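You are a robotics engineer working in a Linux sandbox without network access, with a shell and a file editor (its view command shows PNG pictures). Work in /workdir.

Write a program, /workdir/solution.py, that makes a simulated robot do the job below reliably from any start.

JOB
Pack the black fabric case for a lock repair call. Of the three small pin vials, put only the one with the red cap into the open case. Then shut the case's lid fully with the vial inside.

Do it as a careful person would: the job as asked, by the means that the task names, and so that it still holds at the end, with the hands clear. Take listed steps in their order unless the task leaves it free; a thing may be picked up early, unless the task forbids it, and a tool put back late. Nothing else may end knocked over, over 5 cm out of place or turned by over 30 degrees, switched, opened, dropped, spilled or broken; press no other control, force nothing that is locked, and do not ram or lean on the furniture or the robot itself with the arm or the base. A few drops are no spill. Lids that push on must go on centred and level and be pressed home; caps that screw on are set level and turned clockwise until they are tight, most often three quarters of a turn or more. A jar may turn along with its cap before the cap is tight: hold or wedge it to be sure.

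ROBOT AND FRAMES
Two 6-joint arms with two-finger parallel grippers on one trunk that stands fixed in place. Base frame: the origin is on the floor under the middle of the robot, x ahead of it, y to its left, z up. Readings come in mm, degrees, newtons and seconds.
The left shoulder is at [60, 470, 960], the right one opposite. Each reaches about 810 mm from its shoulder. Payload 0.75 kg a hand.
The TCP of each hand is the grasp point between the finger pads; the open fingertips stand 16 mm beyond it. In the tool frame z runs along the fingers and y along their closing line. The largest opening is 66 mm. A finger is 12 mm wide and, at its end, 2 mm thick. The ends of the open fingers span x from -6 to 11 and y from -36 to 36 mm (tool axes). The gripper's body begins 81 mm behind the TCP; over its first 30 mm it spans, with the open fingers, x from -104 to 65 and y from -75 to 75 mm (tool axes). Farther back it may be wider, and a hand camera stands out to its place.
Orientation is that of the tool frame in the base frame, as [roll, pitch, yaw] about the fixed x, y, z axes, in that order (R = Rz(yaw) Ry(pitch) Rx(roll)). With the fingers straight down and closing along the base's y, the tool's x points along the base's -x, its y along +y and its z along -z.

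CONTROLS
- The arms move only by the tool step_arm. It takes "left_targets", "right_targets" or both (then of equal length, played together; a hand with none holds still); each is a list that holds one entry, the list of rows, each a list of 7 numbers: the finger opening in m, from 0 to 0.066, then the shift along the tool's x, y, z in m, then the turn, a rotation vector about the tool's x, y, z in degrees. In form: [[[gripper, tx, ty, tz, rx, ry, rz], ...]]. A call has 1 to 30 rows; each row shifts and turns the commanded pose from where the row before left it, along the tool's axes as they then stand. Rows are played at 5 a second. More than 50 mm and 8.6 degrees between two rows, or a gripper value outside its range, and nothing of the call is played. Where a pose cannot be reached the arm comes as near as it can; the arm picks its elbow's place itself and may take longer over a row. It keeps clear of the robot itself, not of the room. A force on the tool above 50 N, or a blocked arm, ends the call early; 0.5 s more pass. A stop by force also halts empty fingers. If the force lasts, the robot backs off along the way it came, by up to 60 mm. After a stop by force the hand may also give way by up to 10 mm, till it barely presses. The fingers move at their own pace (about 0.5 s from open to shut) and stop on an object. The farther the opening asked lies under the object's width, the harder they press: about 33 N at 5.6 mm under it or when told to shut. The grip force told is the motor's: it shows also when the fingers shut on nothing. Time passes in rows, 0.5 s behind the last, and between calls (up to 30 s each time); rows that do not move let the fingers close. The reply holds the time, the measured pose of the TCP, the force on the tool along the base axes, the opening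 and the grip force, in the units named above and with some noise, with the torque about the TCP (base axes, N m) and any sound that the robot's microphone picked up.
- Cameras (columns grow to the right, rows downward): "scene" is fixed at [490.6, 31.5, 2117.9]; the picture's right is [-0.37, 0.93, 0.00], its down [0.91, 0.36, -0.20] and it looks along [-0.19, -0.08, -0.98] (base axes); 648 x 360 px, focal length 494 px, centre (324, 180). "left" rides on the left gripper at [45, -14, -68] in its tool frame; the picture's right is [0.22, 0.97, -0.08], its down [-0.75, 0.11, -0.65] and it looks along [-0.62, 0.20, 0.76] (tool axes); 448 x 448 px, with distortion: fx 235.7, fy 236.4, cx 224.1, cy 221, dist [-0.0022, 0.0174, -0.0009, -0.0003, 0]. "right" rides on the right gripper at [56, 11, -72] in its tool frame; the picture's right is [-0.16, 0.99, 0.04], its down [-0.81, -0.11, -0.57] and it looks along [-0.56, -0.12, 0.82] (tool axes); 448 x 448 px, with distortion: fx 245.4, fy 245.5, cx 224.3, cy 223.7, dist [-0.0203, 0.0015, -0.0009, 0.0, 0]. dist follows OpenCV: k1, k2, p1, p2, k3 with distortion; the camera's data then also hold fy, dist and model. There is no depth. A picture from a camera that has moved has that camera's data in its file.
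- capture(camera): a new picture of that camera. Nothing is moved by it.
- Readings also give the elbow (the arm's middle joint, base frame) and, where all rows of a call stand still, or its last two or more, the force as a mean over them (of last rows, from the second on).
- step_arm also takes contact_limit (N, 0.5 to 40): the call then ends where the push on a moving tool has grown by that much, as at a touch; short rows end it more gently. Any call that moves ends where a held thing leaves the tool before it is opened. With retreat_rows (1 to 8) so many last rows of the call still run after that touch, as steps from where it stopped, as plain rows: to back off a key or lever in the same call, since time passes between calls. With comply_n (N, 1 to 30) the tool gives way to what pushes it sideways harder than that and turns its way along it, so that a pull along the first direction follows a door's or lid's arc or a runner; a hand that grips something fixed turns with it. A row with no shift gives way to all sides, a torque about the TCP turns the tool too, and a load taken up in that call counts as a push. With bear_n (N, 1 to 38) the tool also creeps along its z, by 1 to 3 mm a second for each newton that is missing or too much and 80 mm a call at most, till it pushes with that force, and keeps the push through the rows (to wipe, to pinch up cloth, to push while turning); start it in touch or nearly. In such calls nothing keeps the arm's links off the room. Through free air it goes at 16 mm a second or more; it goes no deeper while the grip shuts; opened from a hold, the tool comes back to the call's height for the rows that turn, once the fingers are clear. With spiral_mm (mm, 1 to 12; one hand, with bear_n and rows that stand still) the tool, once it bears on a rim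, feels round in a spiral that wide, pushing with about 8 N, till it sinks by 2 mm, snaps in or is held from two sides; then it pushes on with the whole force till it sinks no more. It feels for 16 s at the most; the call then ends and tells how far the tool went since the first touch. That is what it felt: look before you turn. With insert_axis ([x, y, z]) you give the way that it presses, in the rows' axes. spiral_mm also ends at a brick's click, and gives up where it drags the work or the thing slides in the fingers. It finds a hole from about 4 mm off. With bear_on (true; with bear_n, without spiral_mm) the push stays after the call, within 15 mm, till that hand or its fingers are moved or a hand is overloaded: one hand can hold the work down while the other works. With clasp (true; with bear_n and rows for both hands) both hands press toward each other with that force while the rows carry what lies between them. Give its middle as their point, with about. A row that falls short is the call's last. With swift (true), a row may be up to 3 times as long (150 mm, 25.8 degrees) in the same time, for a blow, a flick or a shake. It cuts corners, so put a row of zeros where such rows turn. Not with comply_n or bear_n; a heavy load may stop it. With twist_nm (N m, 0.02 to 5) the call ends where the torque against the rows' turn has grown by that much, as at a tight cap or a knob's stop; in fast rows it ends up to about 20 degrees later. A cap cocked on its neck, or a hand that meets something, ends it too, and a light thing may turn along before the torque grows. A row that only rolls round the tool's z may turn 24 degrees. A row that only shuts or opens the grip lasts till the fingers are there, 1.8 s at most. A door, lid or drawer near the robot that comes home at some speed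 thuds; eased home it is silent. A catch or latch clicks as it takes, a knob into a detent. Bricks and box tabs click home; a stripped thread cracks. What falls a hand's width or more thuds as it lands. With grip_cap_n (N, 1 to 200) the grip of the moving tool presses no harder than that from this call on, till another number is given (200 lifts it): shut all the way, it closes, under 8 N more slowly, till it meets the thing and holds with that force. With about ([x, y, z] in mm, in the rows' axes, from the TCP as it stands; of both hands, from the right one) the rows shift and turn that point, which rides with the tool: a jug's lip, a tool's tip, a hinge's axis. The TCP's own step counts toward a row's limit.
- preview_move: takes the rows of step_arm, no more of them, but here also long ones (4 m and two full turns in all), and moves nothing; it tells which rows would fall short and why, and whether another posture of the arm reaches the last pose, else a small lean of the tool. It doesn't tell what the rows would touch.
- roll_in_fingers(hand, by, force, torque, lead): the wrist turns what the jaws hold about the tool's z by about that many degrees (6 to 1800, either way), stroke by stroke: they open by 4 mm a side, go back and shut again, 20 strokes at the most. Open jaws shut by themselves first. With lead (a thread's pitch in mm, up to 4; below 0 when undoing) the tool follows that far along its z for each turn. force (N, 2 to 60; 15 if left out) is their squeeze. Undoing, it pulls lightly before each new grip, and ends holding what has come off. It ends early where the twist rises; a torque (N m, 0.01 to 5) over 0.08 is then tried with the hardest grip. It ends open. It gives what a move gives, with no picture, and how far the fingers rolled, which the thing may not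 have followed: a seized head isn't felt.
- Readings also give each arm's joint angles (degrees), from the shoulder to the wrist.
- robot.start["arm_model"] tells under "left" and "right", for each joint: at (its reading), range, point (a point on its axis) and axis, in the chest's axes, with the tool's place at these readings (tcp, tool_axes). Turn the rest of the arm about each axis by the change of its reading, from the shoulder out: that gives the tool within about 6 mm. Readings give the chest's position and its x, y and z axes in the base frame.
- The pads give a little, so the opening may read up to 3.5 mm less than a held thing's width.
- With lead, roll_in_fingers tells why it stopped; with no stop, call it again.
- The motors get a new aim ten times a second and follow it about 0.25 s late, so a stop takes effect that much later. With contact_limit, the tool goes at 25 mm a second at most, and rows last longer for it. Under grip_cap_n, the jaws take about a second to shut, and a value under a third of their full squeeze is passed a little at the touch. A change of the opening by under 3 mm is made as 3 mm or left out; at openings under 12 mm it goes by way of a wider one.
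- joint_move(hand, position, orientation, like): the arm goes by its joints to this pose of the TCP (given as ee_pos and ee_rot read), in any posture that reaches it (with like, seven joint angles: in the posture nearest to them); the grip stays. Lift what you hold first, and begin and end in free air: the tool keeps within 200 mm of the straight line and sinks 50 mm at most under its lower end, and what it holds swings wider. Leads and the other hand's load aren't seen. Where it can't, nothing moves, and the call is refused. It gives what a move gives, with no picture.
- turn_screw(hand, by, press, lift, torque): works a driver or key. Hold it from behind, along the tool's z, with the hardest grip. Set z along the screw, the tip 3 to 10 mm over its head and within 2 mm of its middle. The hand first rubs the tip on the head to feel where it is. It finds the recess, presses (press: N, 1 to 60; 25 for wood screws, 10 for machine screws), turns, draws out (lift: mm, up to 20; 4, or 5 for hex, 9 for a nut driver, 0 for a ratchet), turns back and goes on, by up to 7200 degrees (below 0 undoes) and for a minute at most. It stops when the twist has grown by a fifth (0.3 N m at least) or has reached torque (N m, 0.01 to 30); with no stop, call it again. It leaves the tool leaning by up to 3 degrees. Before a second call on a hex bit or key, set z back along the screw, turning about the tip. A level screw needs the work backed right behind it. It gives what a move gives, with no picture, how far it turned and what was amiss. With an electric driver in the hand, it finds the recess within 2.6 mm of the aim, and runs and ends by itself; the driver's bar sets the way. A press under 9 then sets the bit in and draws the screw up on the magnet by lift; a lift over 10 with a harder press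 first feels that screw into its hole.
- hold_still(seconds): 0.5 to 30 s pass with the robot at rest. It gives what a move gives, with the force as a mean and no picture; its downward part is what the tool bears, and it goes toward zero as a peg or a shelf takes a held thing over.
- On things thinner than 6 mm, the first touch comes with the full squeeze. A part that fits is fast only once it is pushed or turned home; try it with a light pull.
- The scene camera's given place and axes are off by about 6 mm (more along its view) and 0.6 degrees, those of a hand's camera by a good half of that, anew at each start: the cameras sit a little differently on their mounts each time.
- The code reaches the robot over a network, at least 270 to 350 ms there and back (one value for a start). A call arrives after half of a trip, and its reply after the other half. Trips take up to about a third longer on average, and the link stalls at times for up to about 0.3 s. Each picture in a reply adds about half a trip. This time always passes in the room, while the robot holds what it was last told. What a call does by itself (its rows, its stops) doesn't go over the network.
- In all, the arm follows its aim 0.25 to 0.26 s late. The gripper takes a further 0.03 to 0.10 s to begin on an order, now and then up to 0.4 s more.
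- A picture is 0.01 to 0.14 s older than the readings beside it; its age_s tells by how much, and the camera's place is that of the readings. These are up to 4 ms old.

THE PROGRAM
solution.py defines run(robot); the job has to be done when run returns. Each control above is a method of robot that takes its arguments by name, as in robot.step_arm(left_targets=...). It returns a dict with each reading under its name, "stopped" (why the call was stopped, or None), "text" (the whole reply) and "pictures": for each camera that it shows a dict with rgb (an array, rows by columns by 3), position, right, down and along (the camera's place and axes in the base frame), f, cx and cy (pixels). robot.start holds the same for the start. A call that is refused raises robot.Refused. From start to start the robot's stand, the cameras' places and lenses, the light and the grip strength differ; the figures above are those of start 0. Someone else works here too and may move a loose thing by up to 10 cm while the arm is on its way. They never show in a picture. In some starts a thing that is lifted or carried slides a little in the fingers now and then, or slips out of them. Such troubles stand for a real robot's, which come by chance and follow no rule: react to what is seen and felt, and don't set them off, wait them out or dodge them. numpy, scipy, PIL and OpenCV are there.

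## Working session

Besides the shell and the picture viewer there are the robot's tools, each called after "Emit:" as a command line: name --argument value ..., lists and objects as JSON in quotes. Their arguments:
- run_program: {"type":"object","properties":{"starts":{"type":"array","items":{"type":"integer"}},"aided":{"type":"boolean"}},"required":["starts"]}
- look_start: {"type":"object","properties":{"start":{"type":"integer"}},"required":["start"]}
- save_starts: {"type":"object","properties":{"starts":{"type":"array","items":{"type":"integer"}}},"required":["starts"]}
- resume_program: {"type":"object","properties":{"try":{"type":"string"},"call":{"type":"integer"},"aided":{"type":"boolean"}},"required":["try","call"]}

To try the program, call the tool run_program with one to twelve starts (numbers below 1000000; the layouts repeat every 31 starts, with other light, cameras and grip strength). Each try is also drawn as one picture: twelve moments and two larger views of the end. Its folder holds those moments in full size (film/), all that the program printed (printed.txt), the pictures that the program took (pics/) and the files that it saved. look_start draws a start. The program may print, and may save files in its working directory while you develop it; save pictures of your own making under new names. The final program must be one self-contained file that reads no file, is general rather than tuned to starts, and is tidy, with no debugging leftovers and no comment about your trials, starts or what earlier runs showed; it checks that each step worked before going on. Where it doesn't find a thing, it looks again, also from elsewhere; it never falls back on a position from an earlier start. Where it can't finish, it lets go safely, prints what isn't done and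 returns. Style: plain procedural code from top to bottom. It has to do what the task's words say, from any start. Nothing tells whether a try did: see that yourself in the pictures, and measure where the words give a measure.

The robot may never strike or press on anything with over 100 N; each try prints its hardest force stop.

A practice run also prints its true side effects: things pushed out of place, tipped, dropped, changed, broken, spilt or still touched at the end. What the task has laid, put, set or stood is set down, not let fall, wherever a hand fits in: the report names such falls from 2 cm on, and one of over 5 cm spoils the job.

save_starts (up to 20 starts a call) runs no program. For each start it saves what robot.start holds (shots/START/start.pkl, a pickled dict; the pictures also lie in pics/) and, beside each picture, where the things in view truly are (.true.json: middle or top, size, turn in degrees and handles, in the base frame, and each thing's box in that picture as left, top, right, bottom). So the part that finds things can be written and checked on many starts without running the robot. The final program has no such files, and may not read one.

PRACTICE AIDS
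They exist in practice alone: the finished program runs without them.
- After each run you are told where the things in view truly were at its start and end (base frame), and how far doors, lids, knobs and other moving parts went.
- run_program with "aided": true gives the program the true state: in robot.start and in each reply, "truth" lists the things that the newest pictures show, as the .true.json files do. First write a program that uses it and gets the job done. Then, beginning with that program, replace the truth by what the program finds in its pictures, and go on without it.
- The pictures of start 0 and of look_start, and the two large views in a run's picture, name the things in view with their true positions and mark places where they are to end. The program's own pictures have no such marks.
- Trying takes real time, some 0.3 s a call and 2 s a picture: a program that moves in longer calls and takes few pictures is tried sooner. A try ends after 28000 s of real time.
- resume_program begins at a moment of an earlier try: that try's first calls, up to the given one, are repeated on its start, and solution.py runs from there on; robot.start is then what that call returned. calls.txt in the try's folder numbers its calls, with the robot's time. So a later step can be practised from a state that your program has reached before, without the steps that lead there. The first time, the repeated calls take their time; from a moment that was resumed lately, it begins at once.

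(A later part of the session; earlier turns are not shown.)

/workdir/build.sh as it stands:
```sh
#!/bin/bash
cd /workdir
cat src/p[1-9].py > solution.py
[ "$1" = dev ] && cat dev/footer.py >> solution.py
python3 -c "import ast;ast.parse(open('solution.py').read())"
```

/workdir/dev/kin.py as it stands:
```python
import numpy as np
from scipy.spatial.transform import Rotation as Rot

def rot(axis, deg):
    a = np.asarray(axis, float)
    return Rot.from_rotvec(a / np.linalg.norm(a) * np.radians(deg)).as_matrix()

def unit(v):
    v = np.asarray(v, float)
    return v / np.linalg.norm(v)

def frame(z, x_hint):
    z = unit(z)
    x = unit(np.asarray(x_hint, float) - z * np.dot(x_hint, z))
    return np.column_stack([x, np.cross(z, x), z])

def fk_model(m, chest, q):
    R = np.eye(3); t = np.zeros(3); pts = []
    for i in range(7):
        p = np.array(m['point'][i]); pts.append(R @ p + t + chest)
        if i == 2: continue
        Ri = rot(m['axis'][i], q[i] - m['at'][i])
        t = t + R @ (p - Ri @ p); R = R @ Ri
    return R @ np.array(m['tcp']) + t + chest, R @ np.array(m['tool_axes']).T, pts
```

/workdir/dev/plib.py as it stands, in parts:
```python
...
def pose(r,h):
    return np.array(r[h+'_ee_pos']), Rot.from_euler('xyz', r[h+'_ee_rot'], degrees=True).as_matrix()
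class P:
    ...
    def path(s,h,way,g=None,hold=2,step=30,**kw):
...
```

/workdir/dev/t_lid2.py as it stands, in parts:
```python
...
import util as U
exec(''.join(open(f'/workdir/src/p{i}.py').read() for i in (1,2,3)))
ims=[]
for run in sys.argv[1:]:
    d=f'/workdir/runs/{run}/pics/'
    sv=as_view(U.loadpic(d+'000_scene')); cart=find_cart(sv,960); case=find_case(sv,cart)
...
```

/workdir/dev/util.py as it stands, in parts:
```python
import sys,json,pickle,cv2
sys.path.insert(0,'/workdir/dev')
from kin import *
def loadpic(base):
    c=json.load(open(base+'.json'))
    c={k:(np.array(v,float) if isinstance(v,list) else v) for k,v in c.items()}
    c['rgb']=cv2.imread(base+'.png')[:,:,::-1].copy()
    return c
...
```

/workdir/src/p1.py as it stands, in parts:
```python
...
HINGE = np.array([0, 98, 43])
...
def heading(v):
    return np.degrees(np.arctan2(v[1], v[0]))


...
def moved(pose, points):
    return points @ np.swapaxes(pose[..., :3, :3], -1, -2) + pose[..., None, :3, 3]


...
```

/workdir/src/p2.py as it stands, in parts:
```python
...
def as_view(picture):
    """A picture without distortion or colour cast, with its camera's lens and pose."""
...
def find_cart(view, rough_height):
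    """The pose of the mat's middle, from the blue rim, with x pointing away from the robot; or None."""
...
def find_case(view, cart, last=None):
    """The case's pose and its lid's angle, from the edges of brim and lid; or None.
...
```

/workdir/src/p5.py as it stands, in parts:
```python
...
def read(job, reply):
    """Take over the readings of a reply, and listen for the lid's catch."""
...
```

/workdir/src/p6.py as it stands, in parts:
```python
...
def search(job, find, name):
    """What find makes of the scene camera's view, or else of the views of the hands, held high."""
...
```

View /workdir/z.png

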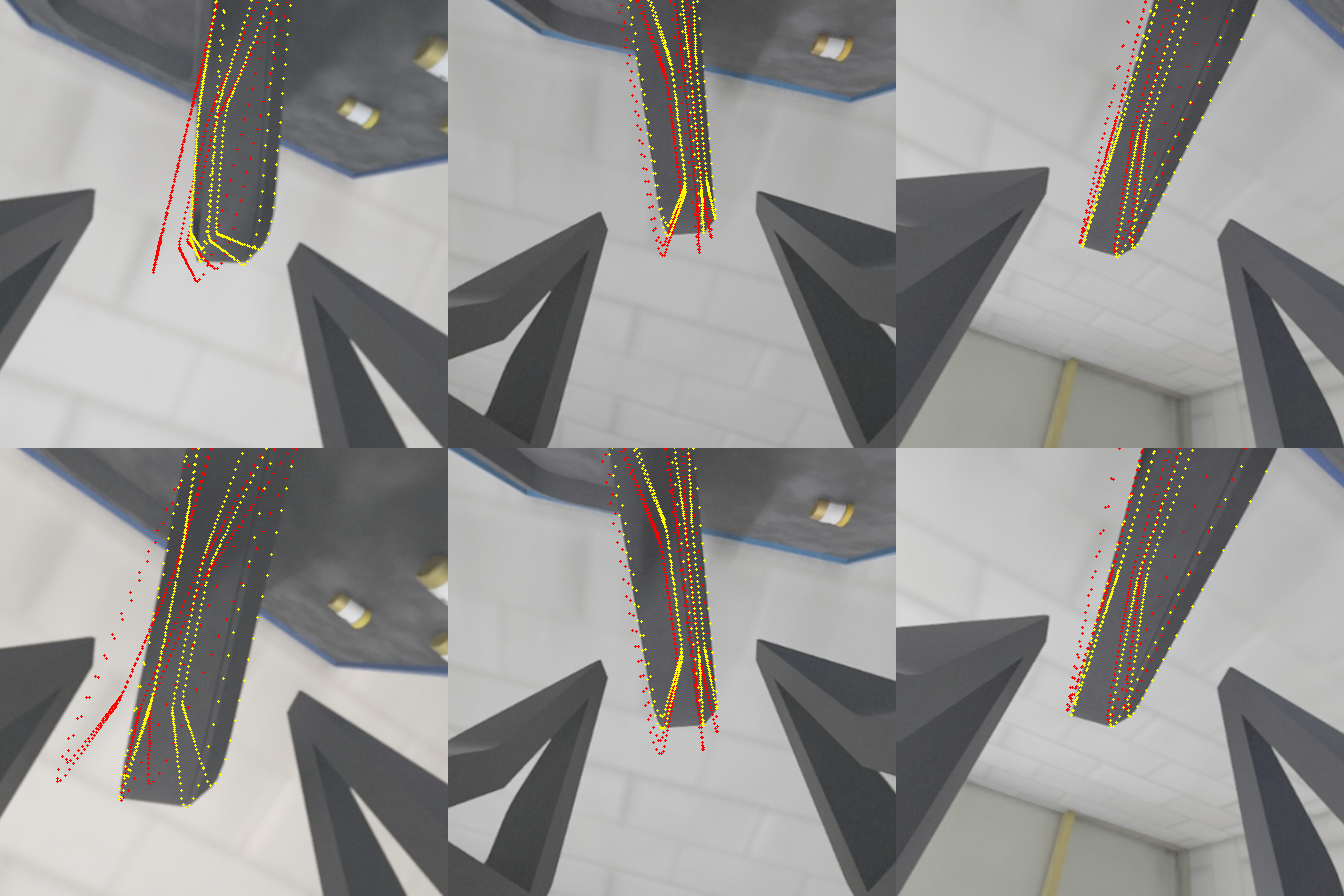

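```bash
cd /workdir && python3 - <<'EOF'
import cv2,glob,numpy as np
fs=sorted(glob.glob('runs/013_start20/pics/*_scene.png'))
print([f[-13:-10] for f in fs])
fs=fs[7:16:2]+[fs[14]]
ims=[cv2.resize((255*(cv2.imread(f)/255.)**.55).astype(np.uint8)[70:290,250:430],None,fx=2.4,fy=2.4,interpolation=cv2.INTER_CUBIC) for f in fs]
cv2.imwrite('z.png',np.vstack([np.hstack(ims[:3]),np.hstack(ims[3:6])]))
EOF
```

```text
['000', '001', '002', '003', '004', '005', '010', '021', '023', '025', '027', '029', '031', '033', '035', '038', '040', '042', '044', '046', '050']
```

View /workdir/z.png

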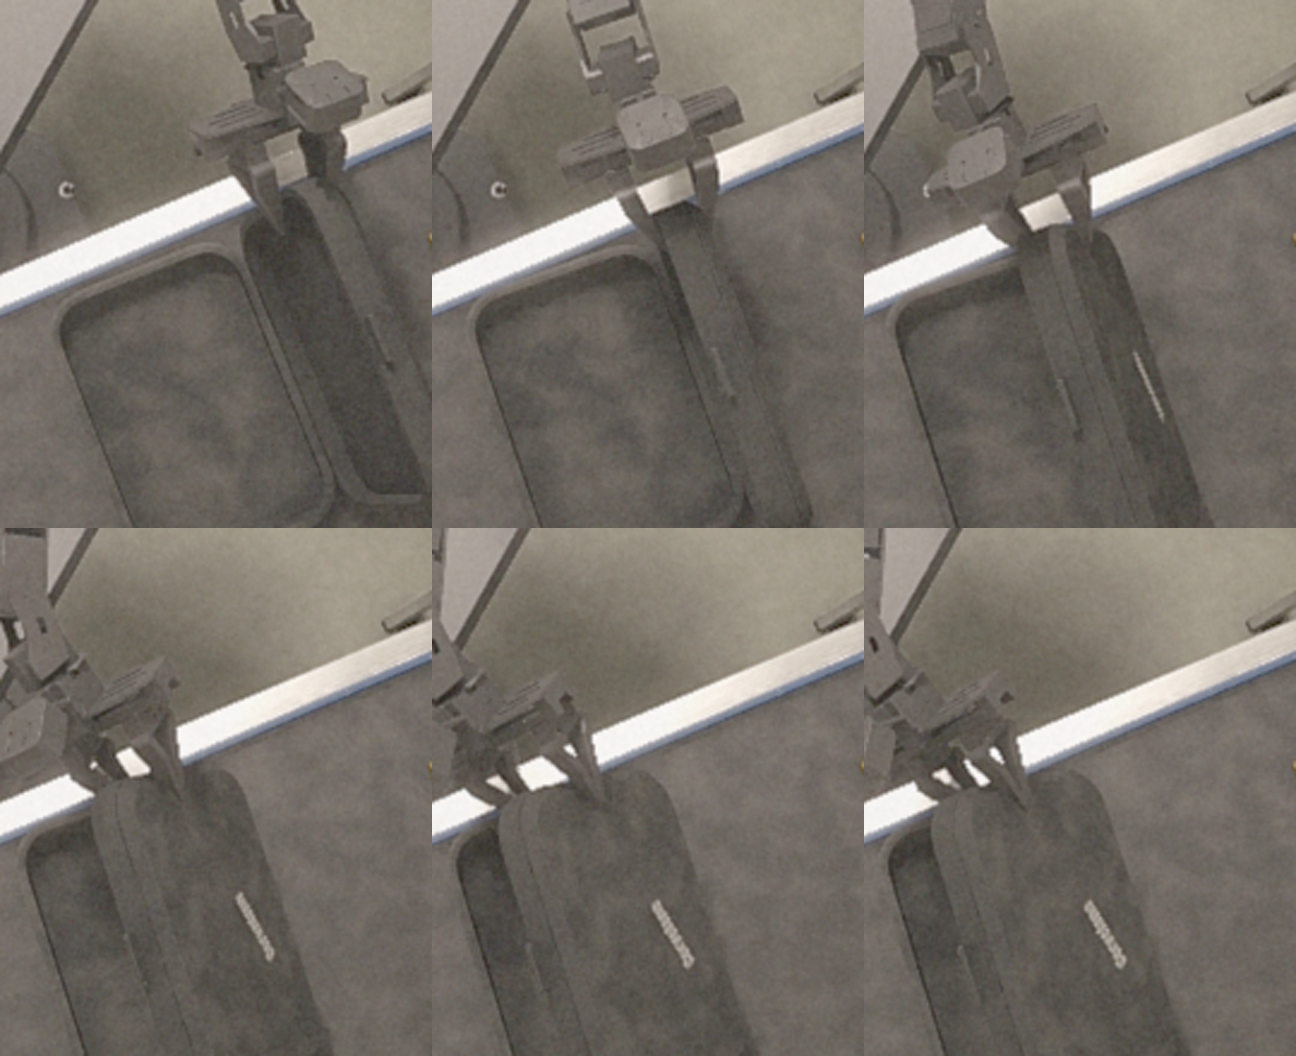

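```bash
cd /workdir && cat > dev/t_track.py <<'EOF'
import sys,time,glob,re,ast; sys.path.insert(0,'/workdir/dev')
import util as U
exec(''.join(open(f'/workdir/src/p{i}.py').read() for i in (1,2,3)))
for run in sys.argv[1:]:
    d=f'/workdir/runs/{run}/'
    T=[ast.literal_eval(re.search(r'truth (\[.*\]) spin',l).group(1))[0] for l in open(d+'dbg.txt') if ' truth ' in l]
    p0=ast.literal_eval(re.search(r'(\[\(.*\)\])',open(d+'dbg.txt').readline()).group(1))[0][0]
    fs=sorted(glob.glob(d+'pics/*_scene.png')); sv=as_view(U.loadpic(fs[0][:-4])); cart=find_cart(sv,960); c0=find_case(sv,cart)
    for f,t in zip(fs[-1-len(T):-1],T):
        t0=time.time(); c=find_case(as_view(U.loadpic(f[:-4])),cart,SimpleNamespace(pose=c0.pose,lid=t[1]+5))
        if c is None: print('none',t); continue
        print(f[-13:-10],'hinge',(moved(c.pose,HINGE[None])-moved(c0.pose,HINGE[None]))[0,:2].round(),'true',np.subtract(t[0],p0),'yaw',round(heading(c.pose[:3,0])-heading(c0.pose[:3,0]),1),'lid',round(c.lid),t[1],'fit',round(find_case.last[0],2),round(time.time()-t0,1))
EOF
python3 dev/t_track.py 013_start20
```

```text
021 hinge [-1. -8.] true [-2. -7.  0.] yaw -1.4 lid 104 103.6 fit 1.02 0.2
023 hinge [ -7. -15.] true [ -7. -14.   0.] yaw -2.9 lid 96 95.4 fit 1.01 0.3
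025 hinge [-13. -20.] true [-14. -20.   0.] yaw -4.0 lid 88 87.6 fit 0.81 0.3
027 hinge [-17. -26.] true [-19. -26.   7.] yaw -4.8 lid 91 81.4 fit 0.54 0.3
029 hinge [-28. -40.] true [-22. -30.   5.] yaw -5.2 lid 87 72.8 fit 0.59 0.3
none ([531.0, -9.0, 1012.0], 64.1)
none ([529.0, -12.0, 1011.0], 55.5)
035 hinge [-101.  -93.] true [-24. -40.   1.] yaw 0.5 lid 97 47.9 fit 0.49 0.3
none ([530.0, -16.0, 1009.0], 47.6)
none ([529.0, -16.0, 1009.0], 46.7)
042 hinge [-11. -34.] true [-25. -40.   0.] yaw -4.5 lid 8 38.7 fit 0.46 0.4
044 hinge [-19. -36.] true [-25. -40.   0.] yaw -5.3 lid 10 22.8 fit 0.78 0.5
046 hinge [-27. -39.] true [-25. -40.   0.] yaw -4.9 lid 2 -0.0 fit 0.96 0.5
```

```bash
cd /workdir && ./build.sh dev && cat > dev/stat.py <<'EOF'
import sys,glob,re,ast,numpy as np
for d in sorted(glob.glob(f'/workdir/runs/{sys.argv[1]}_start*'),key=lambda d:int(d.split('start')[1])):
    L=open(d+'/dbg.txt').read().split('\n')
    cs=[(ast.literal_eval(re.search(r'case (\[.*?\])',l).group(1)),int(re.search(r'\] (-?\d+) lid',l).group(1))) for l in L if 'locate_case case' in l]
    mv=np.subtract(cs[-1][0],cs[-2][0])[:2]; mv0=np.subtract(cs[-2][0],cs[0][0])[:2]
    g=[re.search(r"'arm': '(\w)",l).group(1) for l in L if 'plan_lid_grip' in l or 'plan_pick' in l]
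    gaps=[re.search(r"'gap': ([-\d.]+)",l).group(1) for l in L if 'plan_set_down' in l and 'gap' in l]
    print(d.split('start')[1],''.join(g),'gaps',gaps,'pre',mv0,'lid',mv,cs[-1][1]-cs[-2][1],'HO',sum('> hand_over' in l for l in L),'bear',sum('bear_down' in l for l in L),'press',sum('> press_lid' in l for l in L),'thud',sum('thud' in l for l in L),[l.split('SETBACK')[1][:40] for l in L if 'SETBACK' in l])
EOF
python3 dev/stat.py 012
```

```text
0 lr gaps ['3.6', '50.4'] pre [0 0] lid [-5  4] 3 HO 1 bear 2 press 0 thud 0 []
3 ll gaps ['44.2'] pre [ 0 -1] lid [-1  9] -1 HO 1 bear 3 press 1 thud 0 []
14 ll gaps ['32.9'] pre [0 0] lid [-1 -2] 0 HO 1 bear 2 press 0 thud 0 []
15 ll gaps ['35.2'] pre [ 1 -3] lid [-7 -3] -1 HO 1 bear 2 press 0 thud 0 []
20 lllll gaps ['14.7', '24.6'] pre [-5 -4] lid [-25 -26] -3 HO 1 bear 5 press 0 thud 0 [' the vial is no longer where it was', ' the left arm fell short of its aim', ' the left arm stopped in row 4 (left han', ' the left arm fell short of its aim', ' the vial is no longer where it was']
25 ll gaps ['48.9'] pre [0 0] lid [-6  7] 1 HO 1 bear 2 press 0 thud 0 []
```

Emit:
run_program --starts '[2,4,5,6,8,9,11,12,13,16,51,82]' --aided true

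```text
start 2: the program ran to its end; ended at 167 s after 77 calls; force stops 0; side effects: none; picture: runs/014_start2/film.png
truly, at the start (base frame, mm): pin vial middle [546.0, 243.0, 966.0], turned -3.0 degrees; programmer case top [580.0, -51.0, 967.0], turned -3.0 degrees; programmer case lid middle [588.0, 92.0, 1089.0], turned to 101.6 degrees (shut 0.0, open 110.0); pin vial middle [611.0, 329.0, 966.0], turned -3.0 degrees
truly, at the end (base frame, mm): programmer case lid middle [574.0, -82.0, 1023.0], turned to -0.0 degrees (shut 0.0, open 110.0); pin vial middle [611.0, 329.0, 966.0], turned -3.0 degrees
truly, parts that move: programmer case lid turns from 0 (shut) to 110 (open) degrees: 101.6 at the start, -0 to 101.9 on the way, -0 at the end; top tool cabinet drawer slides from 0 (shut) to 375 (open) mm: 0 at the start, 0 to 0 on the way, 0 at the end; second tool cabinet drawer slides from 0 (shut) to 375 (open) mm: 0 at the start, 0 to 0 on the way, 0 at the end; third tool cabinet drawer slides from 0 (shut) to 375 (open) mm: 0 at the start, 0 to 0 on the way, 0 at the end; fourth tool cabinet drawer slides from 0 (shut) to 375 (open) mm: 0 at the start, 0 to 0 on the way, 0 at the end
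Done: the red-capped vial is in the case, and the lid has clicked shut.

start 4: the program ran to its end; ended at 154 s after 68 calls; force stops 0; side effects: none; picture: runs/014_start4/film.png
truly, at the start (base frame, mm): pin vial middle [416.0, 179.0, 980.0], turned -6.0 degrees; programmer case top [435.0, -114.0, 981.0], turned -6.0 degrees; programmer case lid middle [451.0, 31.0, 1101.0], turned to 104.1 degrees (shut 0.0, open 110.0); pin vial middle [485.0, 263.0, 980.0], turned -6.0 degrees; programmer case middle [435.0, -114.0, 990.0], turned -6.0 degrees; pin vial middle [536.0, 167.0, 980.0], turned -6.0 degrees
truly, at the end (base frame, mm): programmer case lid middle [429.0, -116.0, 1037.0], turned to -0.0 degrees (shut 0.0, open 110.0); pin vial middle [485.0, 263.0, 980.0], turned -6.0 degrees; programmer case middle [429.0, -116.0, 990.0], turned -6.0 degrees; pin vial middle [536.0, 167.0, 980.0], turned -6.0 degrees
truly, parts that move: programmer case lid turns from 0 (shut) to 110 (open) degrees: 104.1 at the start, -0 to 105.9 on the way, -0 at the end; top tool cabinet drawer slides from 0 (shut) to 375 (open) mm: 0 at the start, 0 to 0 on the way, 0 at the end; second tool cabinet drawer slides from 0 (shut) to 375 (open) mm: 0 at the start, 0 to 0 on the way, 0 at the end; third tool cabinet drawer slides from 0 (shut) to 375 (open) mm: 0 at the start, 0 to 0 on the way, 0 at the end
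Done: the red-capped vial is in the case, and the lid has clicked shut.

start 5: the program ran to its end; ended at 164 s after 75 calls; force stops 0; side effects: none; picture: runs/014_start5/film.png
truly, at the start (base frame, mm): pin vial middle [446.0, 187.0, 979.0], turned 1.0 degrees; programmer case top [503.0, -102.0, 981.0], turned 1.0 degrees; programmer case lid middle [499.0, 47.0, 1099.0], turned to 105.6 degrees (shut 0.0, open 110.0); pin vial middle [504.0, 279.0, 979.0], turned 1.0 degrees; pin vial middle [566.0, 190.0, 979.0], turned 1.0 degrees
truly, at the end (base frame, mm): programmer case lid middle [496.0, -108.0, 1037.0], turned to -0.0 degrees (shut 0.0, open 110.0); pin vial middle [504.0, 279.0, 979.0], turned 1.0 degrees; pin vial middle [566.0, 190.0, 979.0], turned 1.0 degrees; programmer case middle [496.0, -108.0, 990.0], turned 0.0 degrees
truly, parts that move: programmer case lid turns from 0 (shut) to 110 (open) degrees: 105.6 at the start, -0 to 109.4 on the way, -0 at the end; top tool cabinet drawer slides from 0 (shut) to 375 (open) mm: 0 at the start, 0 to 0 on the way, 0 at the end; second tool cabinet drawer slides from 0 (shut) to 375 (open) mm: 0 at the start, 0 to 0 on the way, 0 at the end; third tool cabinet drawer slides from 0 (shut) to 375 (open) mm: 0 at the start, 0 to 0 on the way, 0 at the end; fourth tool cabinet drawer slides from 0 (shut) to 375 (open) mm: 0 at the start, 0 to 0 on the way, 0 at the end
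Done: the red-capped vial is in the case, and the lid has clicked shut.

start 6: the program ran to its end; ended at 158 s after 72 calls; force stops 0; side effects: none; picture: runs/014_start6/film.png
truly, at the start (base frame, mm): pin vial middle [467.0, 158.0, 962.0], turned -2.0 degrees; programmer case top [506.0, -135.0, 964.0], turned -2.0 degrees; programmer case lid middle [512.0, 20.0, 1078.0], turned to 110.0 degrees (shut 0.0, open 110.0); pin vial middle [530.0, 246.0, 962.0], turned -2.0 degrees; programmer case middle [506.0, -135.0, 973.0], turned -2.0 degrees
truly, at the end (base frame, mm): programmer case lid middle [502.0, -115.0, 1020.0], turned to -0.0 degrees (shut 0.0, open 110.0); pin vial middle [530.0, 246.0, 962.0], turned -2.0 degrees; programmer case middle [502.0, -115.0, 973.0], turned -3.0 degrees
truly, parts that move: programmer case lid turns from 0 (shut) to 110 (open) degrees: 110 at the start, -0 to 110 on the way, -0 at the end; top tool cabinet drawer slides from 0 (shut) to 375 (open) mm: 0 at the start, 0 to 0 on the way, 0 at the end; second tool cabinet drawer slides from 0 (shut) to 375 (open) mm: 0 at the start, 0 to 0 on the way, 0 at the end; third tool cabinet drawer slides from 0 (shut) to 375 (open) mm: 0 at the start, 0 to 0 on the way, 0 at the end; fourth tool cabinet drawer slides from 0 (shut) to 375 (open) mm: 0 at the start, 0 to 0 on the way, 0 at the end
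Done: the red-capped vial is in the case, and the lid has clicked shut.

start 8: the program ran to its end; ended at 173 s after 78 calls; force stops 0; side effects: none; picture: runs/014_start8/film.png
truly, at the start (base frame, mm): pin vial middle [402.0, 228.0, 972.0], turned 6.0 degrees; programmer case top [484.0, -54.0, 973.0], turned 6.0 degrees; programmer case lid middle [467.0, 101.0, 1087.0], turned to 110.0 degrees (shut 0.0, open 110.0); pin vial middle [452.0, 325.0, 972.0], turned 6.0 degrees; pin vial middle [521.0, 242.0, 972.0], turned 6.0 degrees
truly, at the end (base frame, mm): programmer case lid middle [479.0, -55.0, 1029.0], turned to -0.0 degrees (shut 0.0, open 110.0); pin vial middle [452.0, 325.0, 972.0], turned 6.0 degrees; pin vial middle [521.0, 242.0, 972.0], turned 6.0 degrees
truly, parts that move: programmer case lid turns from 0 (shut) to 110 (open) degrees: 110 at the start, -0 to 110 on the way, -0 at the end; top tool cabinet drawer slides from 0 (shut) to 375 (open) mm: 0 at the start, 0 to 0 on the way, 0 at the end; second tool cabinet drawer slides from 0 (shut) to 375 (open) mm: 0 at the start, 0 to 0 on the way, 0 at the end; third tool cabinet drawer slides from 0 (shut) to 375 (open) mm: 0 at the start, 0 to 0 on the way, 0 at the end; fourth tool cabinet drawer slides from 0 (shut) to 375 (open) mm: 0 at the start, 0 to 0 on the way, 0 at the end
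Done: the red-capped vial is in the case, and the lid has clicked shut.

start 9: the program ran to its end; ended at 164 s after 71 calls; force stops 0; side effects: none; picture: runs/014_start9/film.png
truly, at the start (base frame, mm): pin vial middle [404.0, 180.0, 976.0], turned 4.0 degrees; programmer case top [473.0, -108.0, 977.0], turned 4.0 degrees; programmer case lid middle [463.0, 47.0, 1091.0], turned to 110.0 degrees (shut 0.0, open 110.0); pin vial middle [457.0, 274.0, 976.0], turned 4.0 degrees; pin vial middle [523.0, 188.0, 976.0], turned 4.0 degrees; programmer case middle [473.0, -108.0, 986.0], turned 4.0 degrees
truly, at the end (base frame, mm): pin vial middle [386.0, -132.0, 988.0], turned -76.0 degrees; programmer case lid middle [464.0, -116.0, 1033.0], turned to -0.0 degrees (shut 0.0, open 110.0); pin vial middle [457.0, 274.0, 976.0], turned 4.0 degrees; pin vial middle [523.0, 188.0, 976.0], turned 4.0 degrees; programmer case middle [464.0, -116.0, 986.0], turned 1.0 degrees
truly, parts that move: programmer case lid turns from 0 (shut) to 110 (open) degrees: 110 at the start, -0 to 110 on the way, -0 at the end; top tool cabinet drawer slides from 0 (shut) to 375 (open) mm: 0 at the start, 0 to 0 on the way, 0 at the end; second tool cabinet drawer slides from 0 (shut) to 375 (open) mm: 0 at the start, 0 to 0 on the way, 0 at the end; third tool cabinet drawer slides from 0 (shut) to 375 (open) mm: 0 at the start, 0 to 0 on the way, 0 at the end; fourth tool cabinet drawer slides from 0 (shut) to 375 (open) mm: 0 at the start, 0 to 0 on the way, 0 at the end
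Done: the red-capped vial is in the case, and the lid has clicked shut.

start 11: the program ran to its end; ended at 159 s after 71 calls; force stops 0; side effects: none; picture: runs/014_start11/film.png
truly, at the start (base frame, mm): pin vial middle [350.0, 212.0, 961.0], turned 0.0 degrees; programmer case top [398.0, -78.0, 962.0], turned 0.0 degrees; programmer case lid middle [399.0, 78.0, 1077.0], turned to 110.0 degrees (shut 0.0, open 110.0); pin vial middle [410.0, 301.0, 961.0], turned 0.0 degrees; pin vial middle [469.0, 211.0, 961.0], turned 0.0 degrees; programmer case middle [398.0, -78.0, 971.0], turned 0.0 degrees
truly, at the end (base frame, mm): programmer case lid middle [388.0, -71.0, 1018.0], turned to -0.0 degrees (shut 0.0, open 110.0); pin vial middle [410.0, 301.0, 961.0], turned 0.0 degrees; pin vial middle [469.0, 211.0, 961.0], turned 0.0 degrees
truly, parts that move: programmer case lid turns from 0 (shut) to 110 (open) degrees: 110 at the start, -0 to 110 on the way, -0 at the end; top tool cabinet drawer slides from 0 (shut) to 375 (open) mm: 0 at the start, 0 to 0 on the way, 0 at the end
Done: the red-capped vial is in the case, and the lid has clicked shut.

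start 12: the program ran to its end; ended at 173 s after 76 calls; force stops 0; side effects: none; picture: runs/014_start12/film.png
truly, at the start (base frame, mm): pin vial middle [476.0, 260.0, 972.0], turned 1.0 degrees; programmer case top [529.0, -31.0, 972.0], turned 1.0 degrees; programmer case lid middle [528.0, 124.0, 1086.0], turned to 110.0 degrees (shut 0.0, open 110.0); pin vial middle [536.0, 351.0, 972.0], turned 1.0 degrees; pin vial middle [596.0, 261.0, 972.0], turned 1.0 degrees
truly, at the end (base frame, mm): programmer case lid middle [524.0, -40.0, 1028.0], turned to -0.0 degrees (shut 0.0, open 110.0); pin vial middle [536.0, 351.0, 972.0], turned 1.0 degrees; pin vial middle [596.0, 261.0, 972.0], turned 1.0 degrees
truly, parts that move: programmer case lid turns from 0 (shut) to 110 (open) degrees: 110 at the start, -0 to 110 on the way, -0 at the end; top tool cabinet drawer slides from 0 (shut) to 375 (open) mm: 0 at the start, 0 to 0 on the way, 0 at the end; second tool cabinet drawer slides from 0 (shut) to 375 (open) mm: 0 at the start, 0 to 0 on the way, 0 at the end; third tool cabinet drawer slides from 0 (shut) to 375 (open) mm: 0 at the start, 0 to 0 on the way, 0 at the end; fourth tool cabinet drawer slides from 0 (shut) to 375 (open) mm: 0 at the start, 0 to 0 on the way, 0 at the end
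Done: the red-capped vial is in the case, and the lid has clicked shut.

start 13: the program ran to its end; ended at 188 s after 84 calls; force stops 0; side effects: none; picture: runs/014_start13/film.png
truly, at the start (base frame, mm): pin vial middle [474.0, 223.0, 968.0], turned 1.0 degrees; programmer case top [528.0, -66.0, 970.0], turned 1.0 degrees; programmer case lid middle [526.0, 90.0, 1084.0], turned to 110.0 degrees (shut 0.0, open 110.0); pin vial middle [533.0, 314.0, 968.0], turned 1.0 degrees; pin vial middle [594.0, 225.0, 968.0], turned 1.0 degrees
truly, at the end (base frame, mm): programmer case lid middle [525.0, -78.0, 1026.0], turned to -0.0 degrees (shut 0.0, open 110.0); pin vial middle [533.0, 314.0, 968.0], turned 1.0 degrees; pin vial middle [594.0, 225.0, 968.0], turned 1.0 degrees
truly, parts that move: programmer case lid turns from 0 (shut) to 110 (open) degrees: 110 at the start, -0 to 110 on the way, -0 at the end; top tool cabinet drawer slides from 0 (shut) to 375 (open) mm: 0 at the start, 0 to 0 on the way, 0 at the end; second tool cabinet drawer slides from 0 (shut) to 375 (open) mm: 0 at the start, 0 to 0 on the way, 0 at the end; third tool cabinet drawer slides from 0 (shut) to 375 (open) mm: 0 at the start, 0 to 0 on the way, 0 at the end; fourth tool cabinet drawer slides from 0 (shut) to 375 (open) mm: 0 at the start, 0 to 0 on the way, 0 at the end
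Done: the red-capped vial is in the case, and the lid has clicked shut.

start 16: the program ran to its end; ended at 164 s after 88 calls; force stops 0; side effects: vial on the floor; vial was dropped, not set down; picture: runs/014_start16/film.png
truly, at the start (base frame, mm): pin vial middle [384.0, 183.0, 972.0], turned -5.0 degrees; programmer case top [407.0, -109.0, 974.0], turned -5.0 degrees; programmer case lid middle [421.0, 46.0, 1088.0], turned to 110.0 degrees (shut 0.0, open 110.0); pin vial middle [452.0, 267.0, 972.0], turned -5.0 degrees; pin vial middle [504.0, 172.0, 972.0], turned -5.0 degrees; programmer case middle [407.0, -109.0, 983.0], turned -5.0 degrees
truly, at the end (base frame, mm): pin vial middle [-1048.0, -94.0, 12.0], turned -5.0 degrees; programmer case top [407.0, -109.0, 974.0], turned -5.0 degrees; programmer case lid middle [421.0, 46.0, 1088.0], turned to 110.0 degrees (shut 0.0, open 110.0); pin vial middle [452.0, 267.0, 972.0], turned -5.0 degrees; programmer case middle [407.0, -109.0, 983.0], turned -5.0 degrees; pin vial middle [504.0, 172.0, 972.0], turned -5.0 degrees
truly, parts that move: programmer case lid turns from 0 (shut) to 110 (open) degrees: 110 at the start, 110 to 110 on the way, 110 at the end; top tool cabinet drawer slides from 0 (shut) to 375 (open) mm: 0 at the start, 0 to 0 on the way, -0 at the end; second tool cabinet drawer slides from 0 (shut) to 375 (open) mm: 0 at the start, 0 to 0 on the way, 0 at the end; third tool cabinet drawer slides from 0 (shut) to 375 (open) mm: 0 at the start, 0 to 0 on the way, 0 at the end; fourth tool cabinet drawer slides from 0 (shut) to 375 (open) mm: 0 at the start, 0 to 0 on the way, 0 at the end
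Setback: the vial slipped out of the fingers.
Setback: the left arm cannot reach its aim.
Setback: the left arm cannot reach its aim.
Setback: the left arm cannot reach its aim.
Setback: the left arm cannot reach its aim.
Setback: the left arm cannot reach its aim.
Setback: the left arm cannot reach its aim.
Setback: the left arm cannot reach its aim.
Not done: the red-capped vial is not in the case, and the lid is still open.

start 51: the program ran to its end; ended at 167 s after 77 calls; force stops 0; side effects: none; picture: runs/014_start51/film.png
truly, at the start (base frame, mm): pin vial middle [634.0, 207.0, 976.0], turned -38.0 degrees; programmer case top [493.0, -53.0, 978.0], turned -38.0 degrees; programmer case lid middle [589.0, 69.0, 1092.0], turned to 110.0 degrees (shut 0.0, open 110.0)
truly, at the end (base frame, mm): programmer case lid middle [461.0, -87.0, 1034.0], turned to -0.0 degrees (shut 0.0, open 110.0); programmer case middle [461.0, -87.0, 987.0], turned -43.0 degrees
truly, parts that move: programmer case lid turns from 0 (shut) to 110 (open) degrees: 110 at the start, -0 to 110 on the way, -0 at the end; top tool cabinet drawer slides from 0 (shut) to 375 (open) mm: 0 at the start, 0 to 0 on the way, 0 at the end; second tool cabinet drawer slides from 0 (shut) to 375 (open) mm: 0 at the start, 0 to 0 on the way, 0 at the end; third tool cabinet drawer slides from 0 (shut) to 375 (open) mm: 0 at the start, 0 to 0 on the way, 0 at the end
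Done: the red-capped vial is in the case, and the lid has clicked shut.

start 82: the program ran to its end; ended at 260 s after 109 calls; force stops 0; side effects: none; picture: runs/014_start82/film.png
truly, at the start (base frame, mm): pin vial middle [634.0, 207.0, 976.0], turned -38.0 degrees; programmer case top [493.0, -53.0, 978.0], turned -38.0 degrees; programmer case lid middle [589.0, 69.0, 1092.0], turned to 110.0 degrees (shut 0.0, open 110.0)
truly, at the end (base frame, mm): pin vial middle [449.0, 16.0, 988.0], turned 140.0 degrees; programmer case lid middle [529.0, -12.0, 1097.0], turned to 45.7 degrees (shut 0.0, open 110.0)
truly, parts that move: programmer case lid turns from 0 (shut) to 110 (open) degrees: 110 at the start, 45.7 to 110 on the way, 45.7 at the end; top tool cabinet drawer slides from 0 (shut) to 375 (open) mm: 0 at the start, 0 to 0 on the way, 0 at the end; second tool cabinet drawer slides from 0 (shut) to 375 (open) mm: 0 at the start, 0 to 0 on the way, 0 at the end; third tool cabinet drawer slides from 0 (shut) to 375 (open) mm: 0 at the start, 0 to 0 on the way, 0 at the end
Setback: the vial slipped out of the fingers.
Setback: the hand's camera doesn't show the lid.
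Setback: the lid still stands open.
Setback: the hand's camera doesn't show the lid.
Setback: the hand's camera doesn't show the lid.
Setback: the hand's camera doesn't show the lid.
Not done: the red-capped vial is in the case, but the lid has not clicked shut.
```

```bash
cd /workdir && python3 dev/stat.py 014
```

```text
2 ll gaps ['8.8', '27.5'] pre [0 0] lid [  3 -32] -9 HO 1 bear 3 press 0 thud 0 []
4 ll gaps ['6.8', '45.6'] pre [0 0] lid [-6 -1] 1 HO 1 bear 2 press 0 thud 0 []
5 ll gaps ['46.6'] pre [-1 -3] lid [ 1 -6] 0 HO 1 bear 2 press 0 thud 0 []
6 ll gaps ['46.6'] pre [0 0] lid [-4 15] 0 HO 1 bear 2 press 0 thud 0 []
8 ll gaps ['10.3', '44.5'] pre [-2 -2] lid [-1  1] 0 HO 1 bear 2 press 0 thud 0 []
9 lr gaps ['45.1'] pre [1 1] lid [-9 -9] -3 HO 1 bear 2 press 0 thud 0 []
11 ll gaps ['13.8', '45.0'] pre [0 0] lid [-12   6] -2 HO 1 bear 2 press 0 thud 0 []
12 ll gaps ['19.5', '25.0'] pre [-2 -5] lid [-1 -4] -8 HO 1 bear 2 press 0 thud 0 []
13 ll gaps ['4.1', '27.4'] pre [-6 -5] lid [ 4 -7] -1 HO 1 bear 4 press 0 thud 0 []
16 l gaps ['9.3', '53.9'] pre [-1  0] lid [1 0] 0 HO 1 bear 1 press 0 thud 1 [' the vial slipped out of the fingers', ' the left arm cannot reach its aim', ' the left arm cannot reach its aim', ' the left arm cannot reach its aim', ' the left arm cannot reach its aim', ' the left arm cannot reach its aim', ' the left arm cannot reach its aim', ' the left arm cannot reach its aim']
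51 ll gaps ['13.8', '24.5'] pre [-4 -3] lid [-30 -30] -4 HO 1 bear 3 press 0 thud 0 []
82 lllllll gaps ['30.6'] pre [9 6] lid [0 0] 0 HO 0 bear 3 press 0 thud 0 [' the vial slipped out of the fingers', " the hand's camera doesn't show the lid", ' the lid still stands open', " the hand's camera doesn't show the lid", " the hand's camera doesn't show the lid", " the hand's camera doesn't show the lid"]
```

```bash
cd /workdir && for s in 2 4 5 6 8 9 11 12 13 51; do echo -n "$s "; grep -h "plan_lid_grip\|sight_lid" runs/014_start$s/dbg.txt | sed 's/  */ /g; s/, /,/g; s/.*plan_lid_grip//; s/.*sight_lid//; s/cam.*//; s/.worth.*ease/ease/' | tr -d "'\n"; echo; done; sed 's/  */ /g; s/, /,/g' runs/014_start16/dbg.txt | cut -c1-170 | sed -n '14,62p'
```

```text
2  {arm: left,grip: [-122,-30,18],start: [369,102,1112],ease: 21.9,gap: 36.5} fit 0.82 [-45.4,9.3,-2.5,1.4,4.5,-1.3]  fit 1.34 [2.8,-0.6,-5.3,1.4,2.2,1.2] 
4  {arm: left,grip: [-122,-30,18],start: [251,53,1121],ease: 23.4,gap: 34.9} fit 1.11 [0.1,-3.3,-12.6,-0.2,-0.1,1.4]  fit 1.32 [0.5,0.0,-0.7,-0.2,0.1,-0.3] 
5  {arm: left,grip: [-122,-10,18],start: [292,40,1102],ease: 18.0,gap: 27.6} fit 1.21 [13.7,-9.8,-3.3,-4.2,3.0,-0.7]  fit 1.51 [1.0,-0.4,-1.7,-0.8,-1.3,0.2] 
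6  {arm: left,grip: [-122,-10,18],start: [299,18,1085],ease: 10.8,gap: 27.6} fit 1.00 [48.8,-16.8,20.3,-3.3,-5.7,0.3]  fit 1.31 [-4.8,1.7,5.0,-0.6,-0.7,1.1] 
8  {arm: left,grip: [-122,-10,18],start: [273,71,1087],ease: 22.6,gap: 27.6} fit 1.37 [-12.2,7.4,-14.2,3.2,-0.4,0.7]  fit 1.57 [0.9,0.3,-0.9,-0.0,0.4,-0.2] 
9  {arm: right,grip: [-122,-30,18],start: [258,44,1141],ease: 8.7,gap: 39.6} fit 1.41 [-0.2,6.1,5.3,0.3,0.8,-0.9]  fit 1.60 [0.4,-0.6,1.9,-0.1,-0.2,0.1] 
11  {arm: left,grip: [-122,-10,18],start: [191,72,1091],ease: 20.7,gap: 29.1} fit 1.33 [16.0,-3.6,13.1,2.6,-2.6,-1.2]  fit 1.50 [-1.3,-2.8,3.1,0.4,0.8,0.8] 
12  {arm: left,grip: [-122,-30,18],start: [309,129,1108],ease: 25.9,gap: 36.5} fit 0.99 [-32.1,-3.4,-2.1,3.6,0.5,0.5]  fit 1.26 [-0.0,17.3,15.0,0.5,0.2,-0.2] 
13  {arm: left,grip: [-122,-30,18],start: [319,85,1111],ease: 21.1,gap: 34.9} fit 1.05 [-11.0,-10.3,-23.7,-1.7,0.7,2.7]  fit 1.35 [1.9,-0.6,-1.1,-0.6,0.6,1.3] 
51  {arm: left,grip: [-122,-30,18],start: [442,187,1168],ease: 14.0,gap: 40.3} fit 1.06 [33.3,-12.3,-0.9,-10.2,-4.0,-0.5]  fit 1.64 [-1.2,8.5,-4.5,-1.8,0.3,1.7] 
 12 20.2 settle err [-0.4,0.2,1.1]
 13 20.2 sight_vial [382,187,962] in tool [-0.9,7.1,45.0] axis [0.12,0.99,-0.02] size 22.3 41.3 misfit 7.0 [] cam [5.8,-0.9,-1.4] true [384.0,183.0,972.0] [22.0,38.0] til
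 14 22.7 move l [387.5,185.5,992.3] lag [1,-1,-4] w 66.0 F[6,-7,5] 
 14 22.7 settle err [0.9,-1.3,4.6]
 16 28.4 bear_down l 3N [387.0,185.6,981.9] tilt 0 low 942 w 65.7 F[0,0,4] 
 17 28.4 sight_vial [379,186,973] in tool [8.2,-0.3,8.7] axis [0.14,0.99,-0.02] size 20.2 37.6 misfit 10.5 [] cam [5.7,-1.0,-1.4] true [384.0,183.0,972.0] [22.0,38.0] til
 18 30.7 move l [387.0,186.2,981.9] lag [1,-1,0] w 38.1 F[6,-4,6] 
 19 33.5 move l [403.0,203.4,1049.7] lag [-1,-1,-7] w 38.1 F[-9,5,-9] 
 19 33.5 plan_set_down {'pose': [320,-103,979],'gap': 9.3,'ease': 26.4}
 19 33.5 > hand_over
 19 33.5 plan_hand_over {'offer': [313,-68,1256],'grip': [-6,2,4],'merit': 26.0,'gap': 145.5,'ease': 23.1}
 21 42.1 move l [313.0,-68.6,1249.6] lag [0,-1,-6] w 38.1 F[-7,19,-12] 
 22 43.6 move r [300.3,-469.4,1157.7] lag [0,0,0] w 66.0 F[1,2,0] 
 24 52.1 move r [365.1,-145.6,1226.7] lag [0,1,-2] w 66.0 F[-16,-7,-5] 
 25 52.1 sight_held_vial [298,-84,1234] in tool [18.4,-13.5,88.5] axis [-1.0,-0.02,-0.04] size 20.2 37.6 misfit 7.9 ['cap','base'] cam [-6.2,-4.7,1.4] true [304.0,-86.0,1
 26 55.0 move r [340.4,-125.4,1213.7] lag [9,3,-13] w 66.0 F[18,8,3] 
 27 56.6 move r [331.0,-128.1,1224.0] lag [8,3,-13] w 66.0 F[19,7,2] 
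 27 56.6 settle err [-0.8,-0.4,-0.2]
 28 56.6 sight_held_vial [299,-95,1233] in tool [9.4,-1.6,45.9] axis [-1.0,0.01,-0.05] size 20.2 37.6 misfit 11.5 ['cap','base'] cam [-1.6,-7.1,-8.3] true [304.0,-86.0,12
 29 59.2 move r [315.8,-114.2,1227.3] lag [8,3,-13] w 66.0 F[18,7,2] 
 29 59.2 settle err [-0.2,0.1,0.0]
 30 59.2 sight_held_vial [299,-96,1233] in tool [5.2,0.4,25.6] axis [-1.0,0.01,-0.04] size 20.2 37.6 misfit 15.3 ['cap','base'] cam [-1.4,-7.1,-9.0] true [304.0,-86.0,124
 31 61.7 move r [304.8,-96.5,1228.8] lag [8,5,-15] w 66.0 F[17,7,2] 
 31 61.7 settle err [-0.2,1.6,-1.6]
 32 61.7 sight_held_vial [298,-96,1234] in tool [6.7,1.2,4.6] axis [-1.0,0.02,-0.03] size 20.2 37.6 misfit 17.9 ['cap','base'] cam [-1.3,-7.1,-9.2] true [304.0,-86.0,1240
 32 61.7 settle err [0.2,2.0,-2.0]
 33 64.3 move r [305.7,-96.7,1230.3] lag [9,4,-13] w 18.6 F[14,5,2] 
 34 66.0 move l [312.2,-69.4,1249.3] lag [-1,-2,-7] w 66.0 F[-8,17,-12] 
 35 68.4 move l [289.9,-18.1,1264.5] lag [4,-10,-15] w 66.0 F[9,-16,10] 
 35 68.4 > park left
 37 77.0 move l [304.6,468.5,1156.6] lag [5,-1,-1] w 66.0 F[11,-1,9] 
 37 77.0 plan_set_down {'pose': [364,-109,984],'gap': 53.9,'ease': 23.6}
 37 77.0 > set_down
 38 79.2 SETBACK the vial slipped out of the fingers
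 38 79.2 > draw_back left
 38 79.2 > draw_back right
 39 81.0 move r [303.4,-94.3,1219.7] lag [0,0,0] w 66.0 F[0,1,1] heard: thud,thud | stopped in row 3 (right hand): the held thing left the tool; the commanded pose is now
 39 81.0 > park right
 41 89.7 move r [300.6,-471.3,1152.1] lag [0,-1,-6] w 66.0 F[0,-2,-10] 
 41 89.7 > pack_vial
 42 89.7 locate_case case [401,-105,956] -5 lid 110 fit [1.06,1.06,0.9,1.06,1.06] [([416.0,-12.0,1004.0],110.0)]
 46 95.1 SETBACK the left arm cannot reach its aim
 46 95.1 > draw_back left
 47 96.5 move l [317.3,485.0,1209.9] lag [0,0,0] w 66.0 F[-11,-1,-14] left hand out of reach,approached as far as the arm can: row 9 (row 9: joint 5 at its end (1 is at t
 47 96.5 > park left
 49 105.0 move l [305.2,471.9,1155.2] lag [5,2,-2] w 66.0 F[11,2,10] 
 49 105.0 > draw_back right
 49 105.0 > pack_vial
 50 105.0 locate_case case [401,-105,956] -5 lid 110 fit [1.06,1.06,0.8,0.88,1.06] [([416.0,-12.0,1004.0],110.0)]
```

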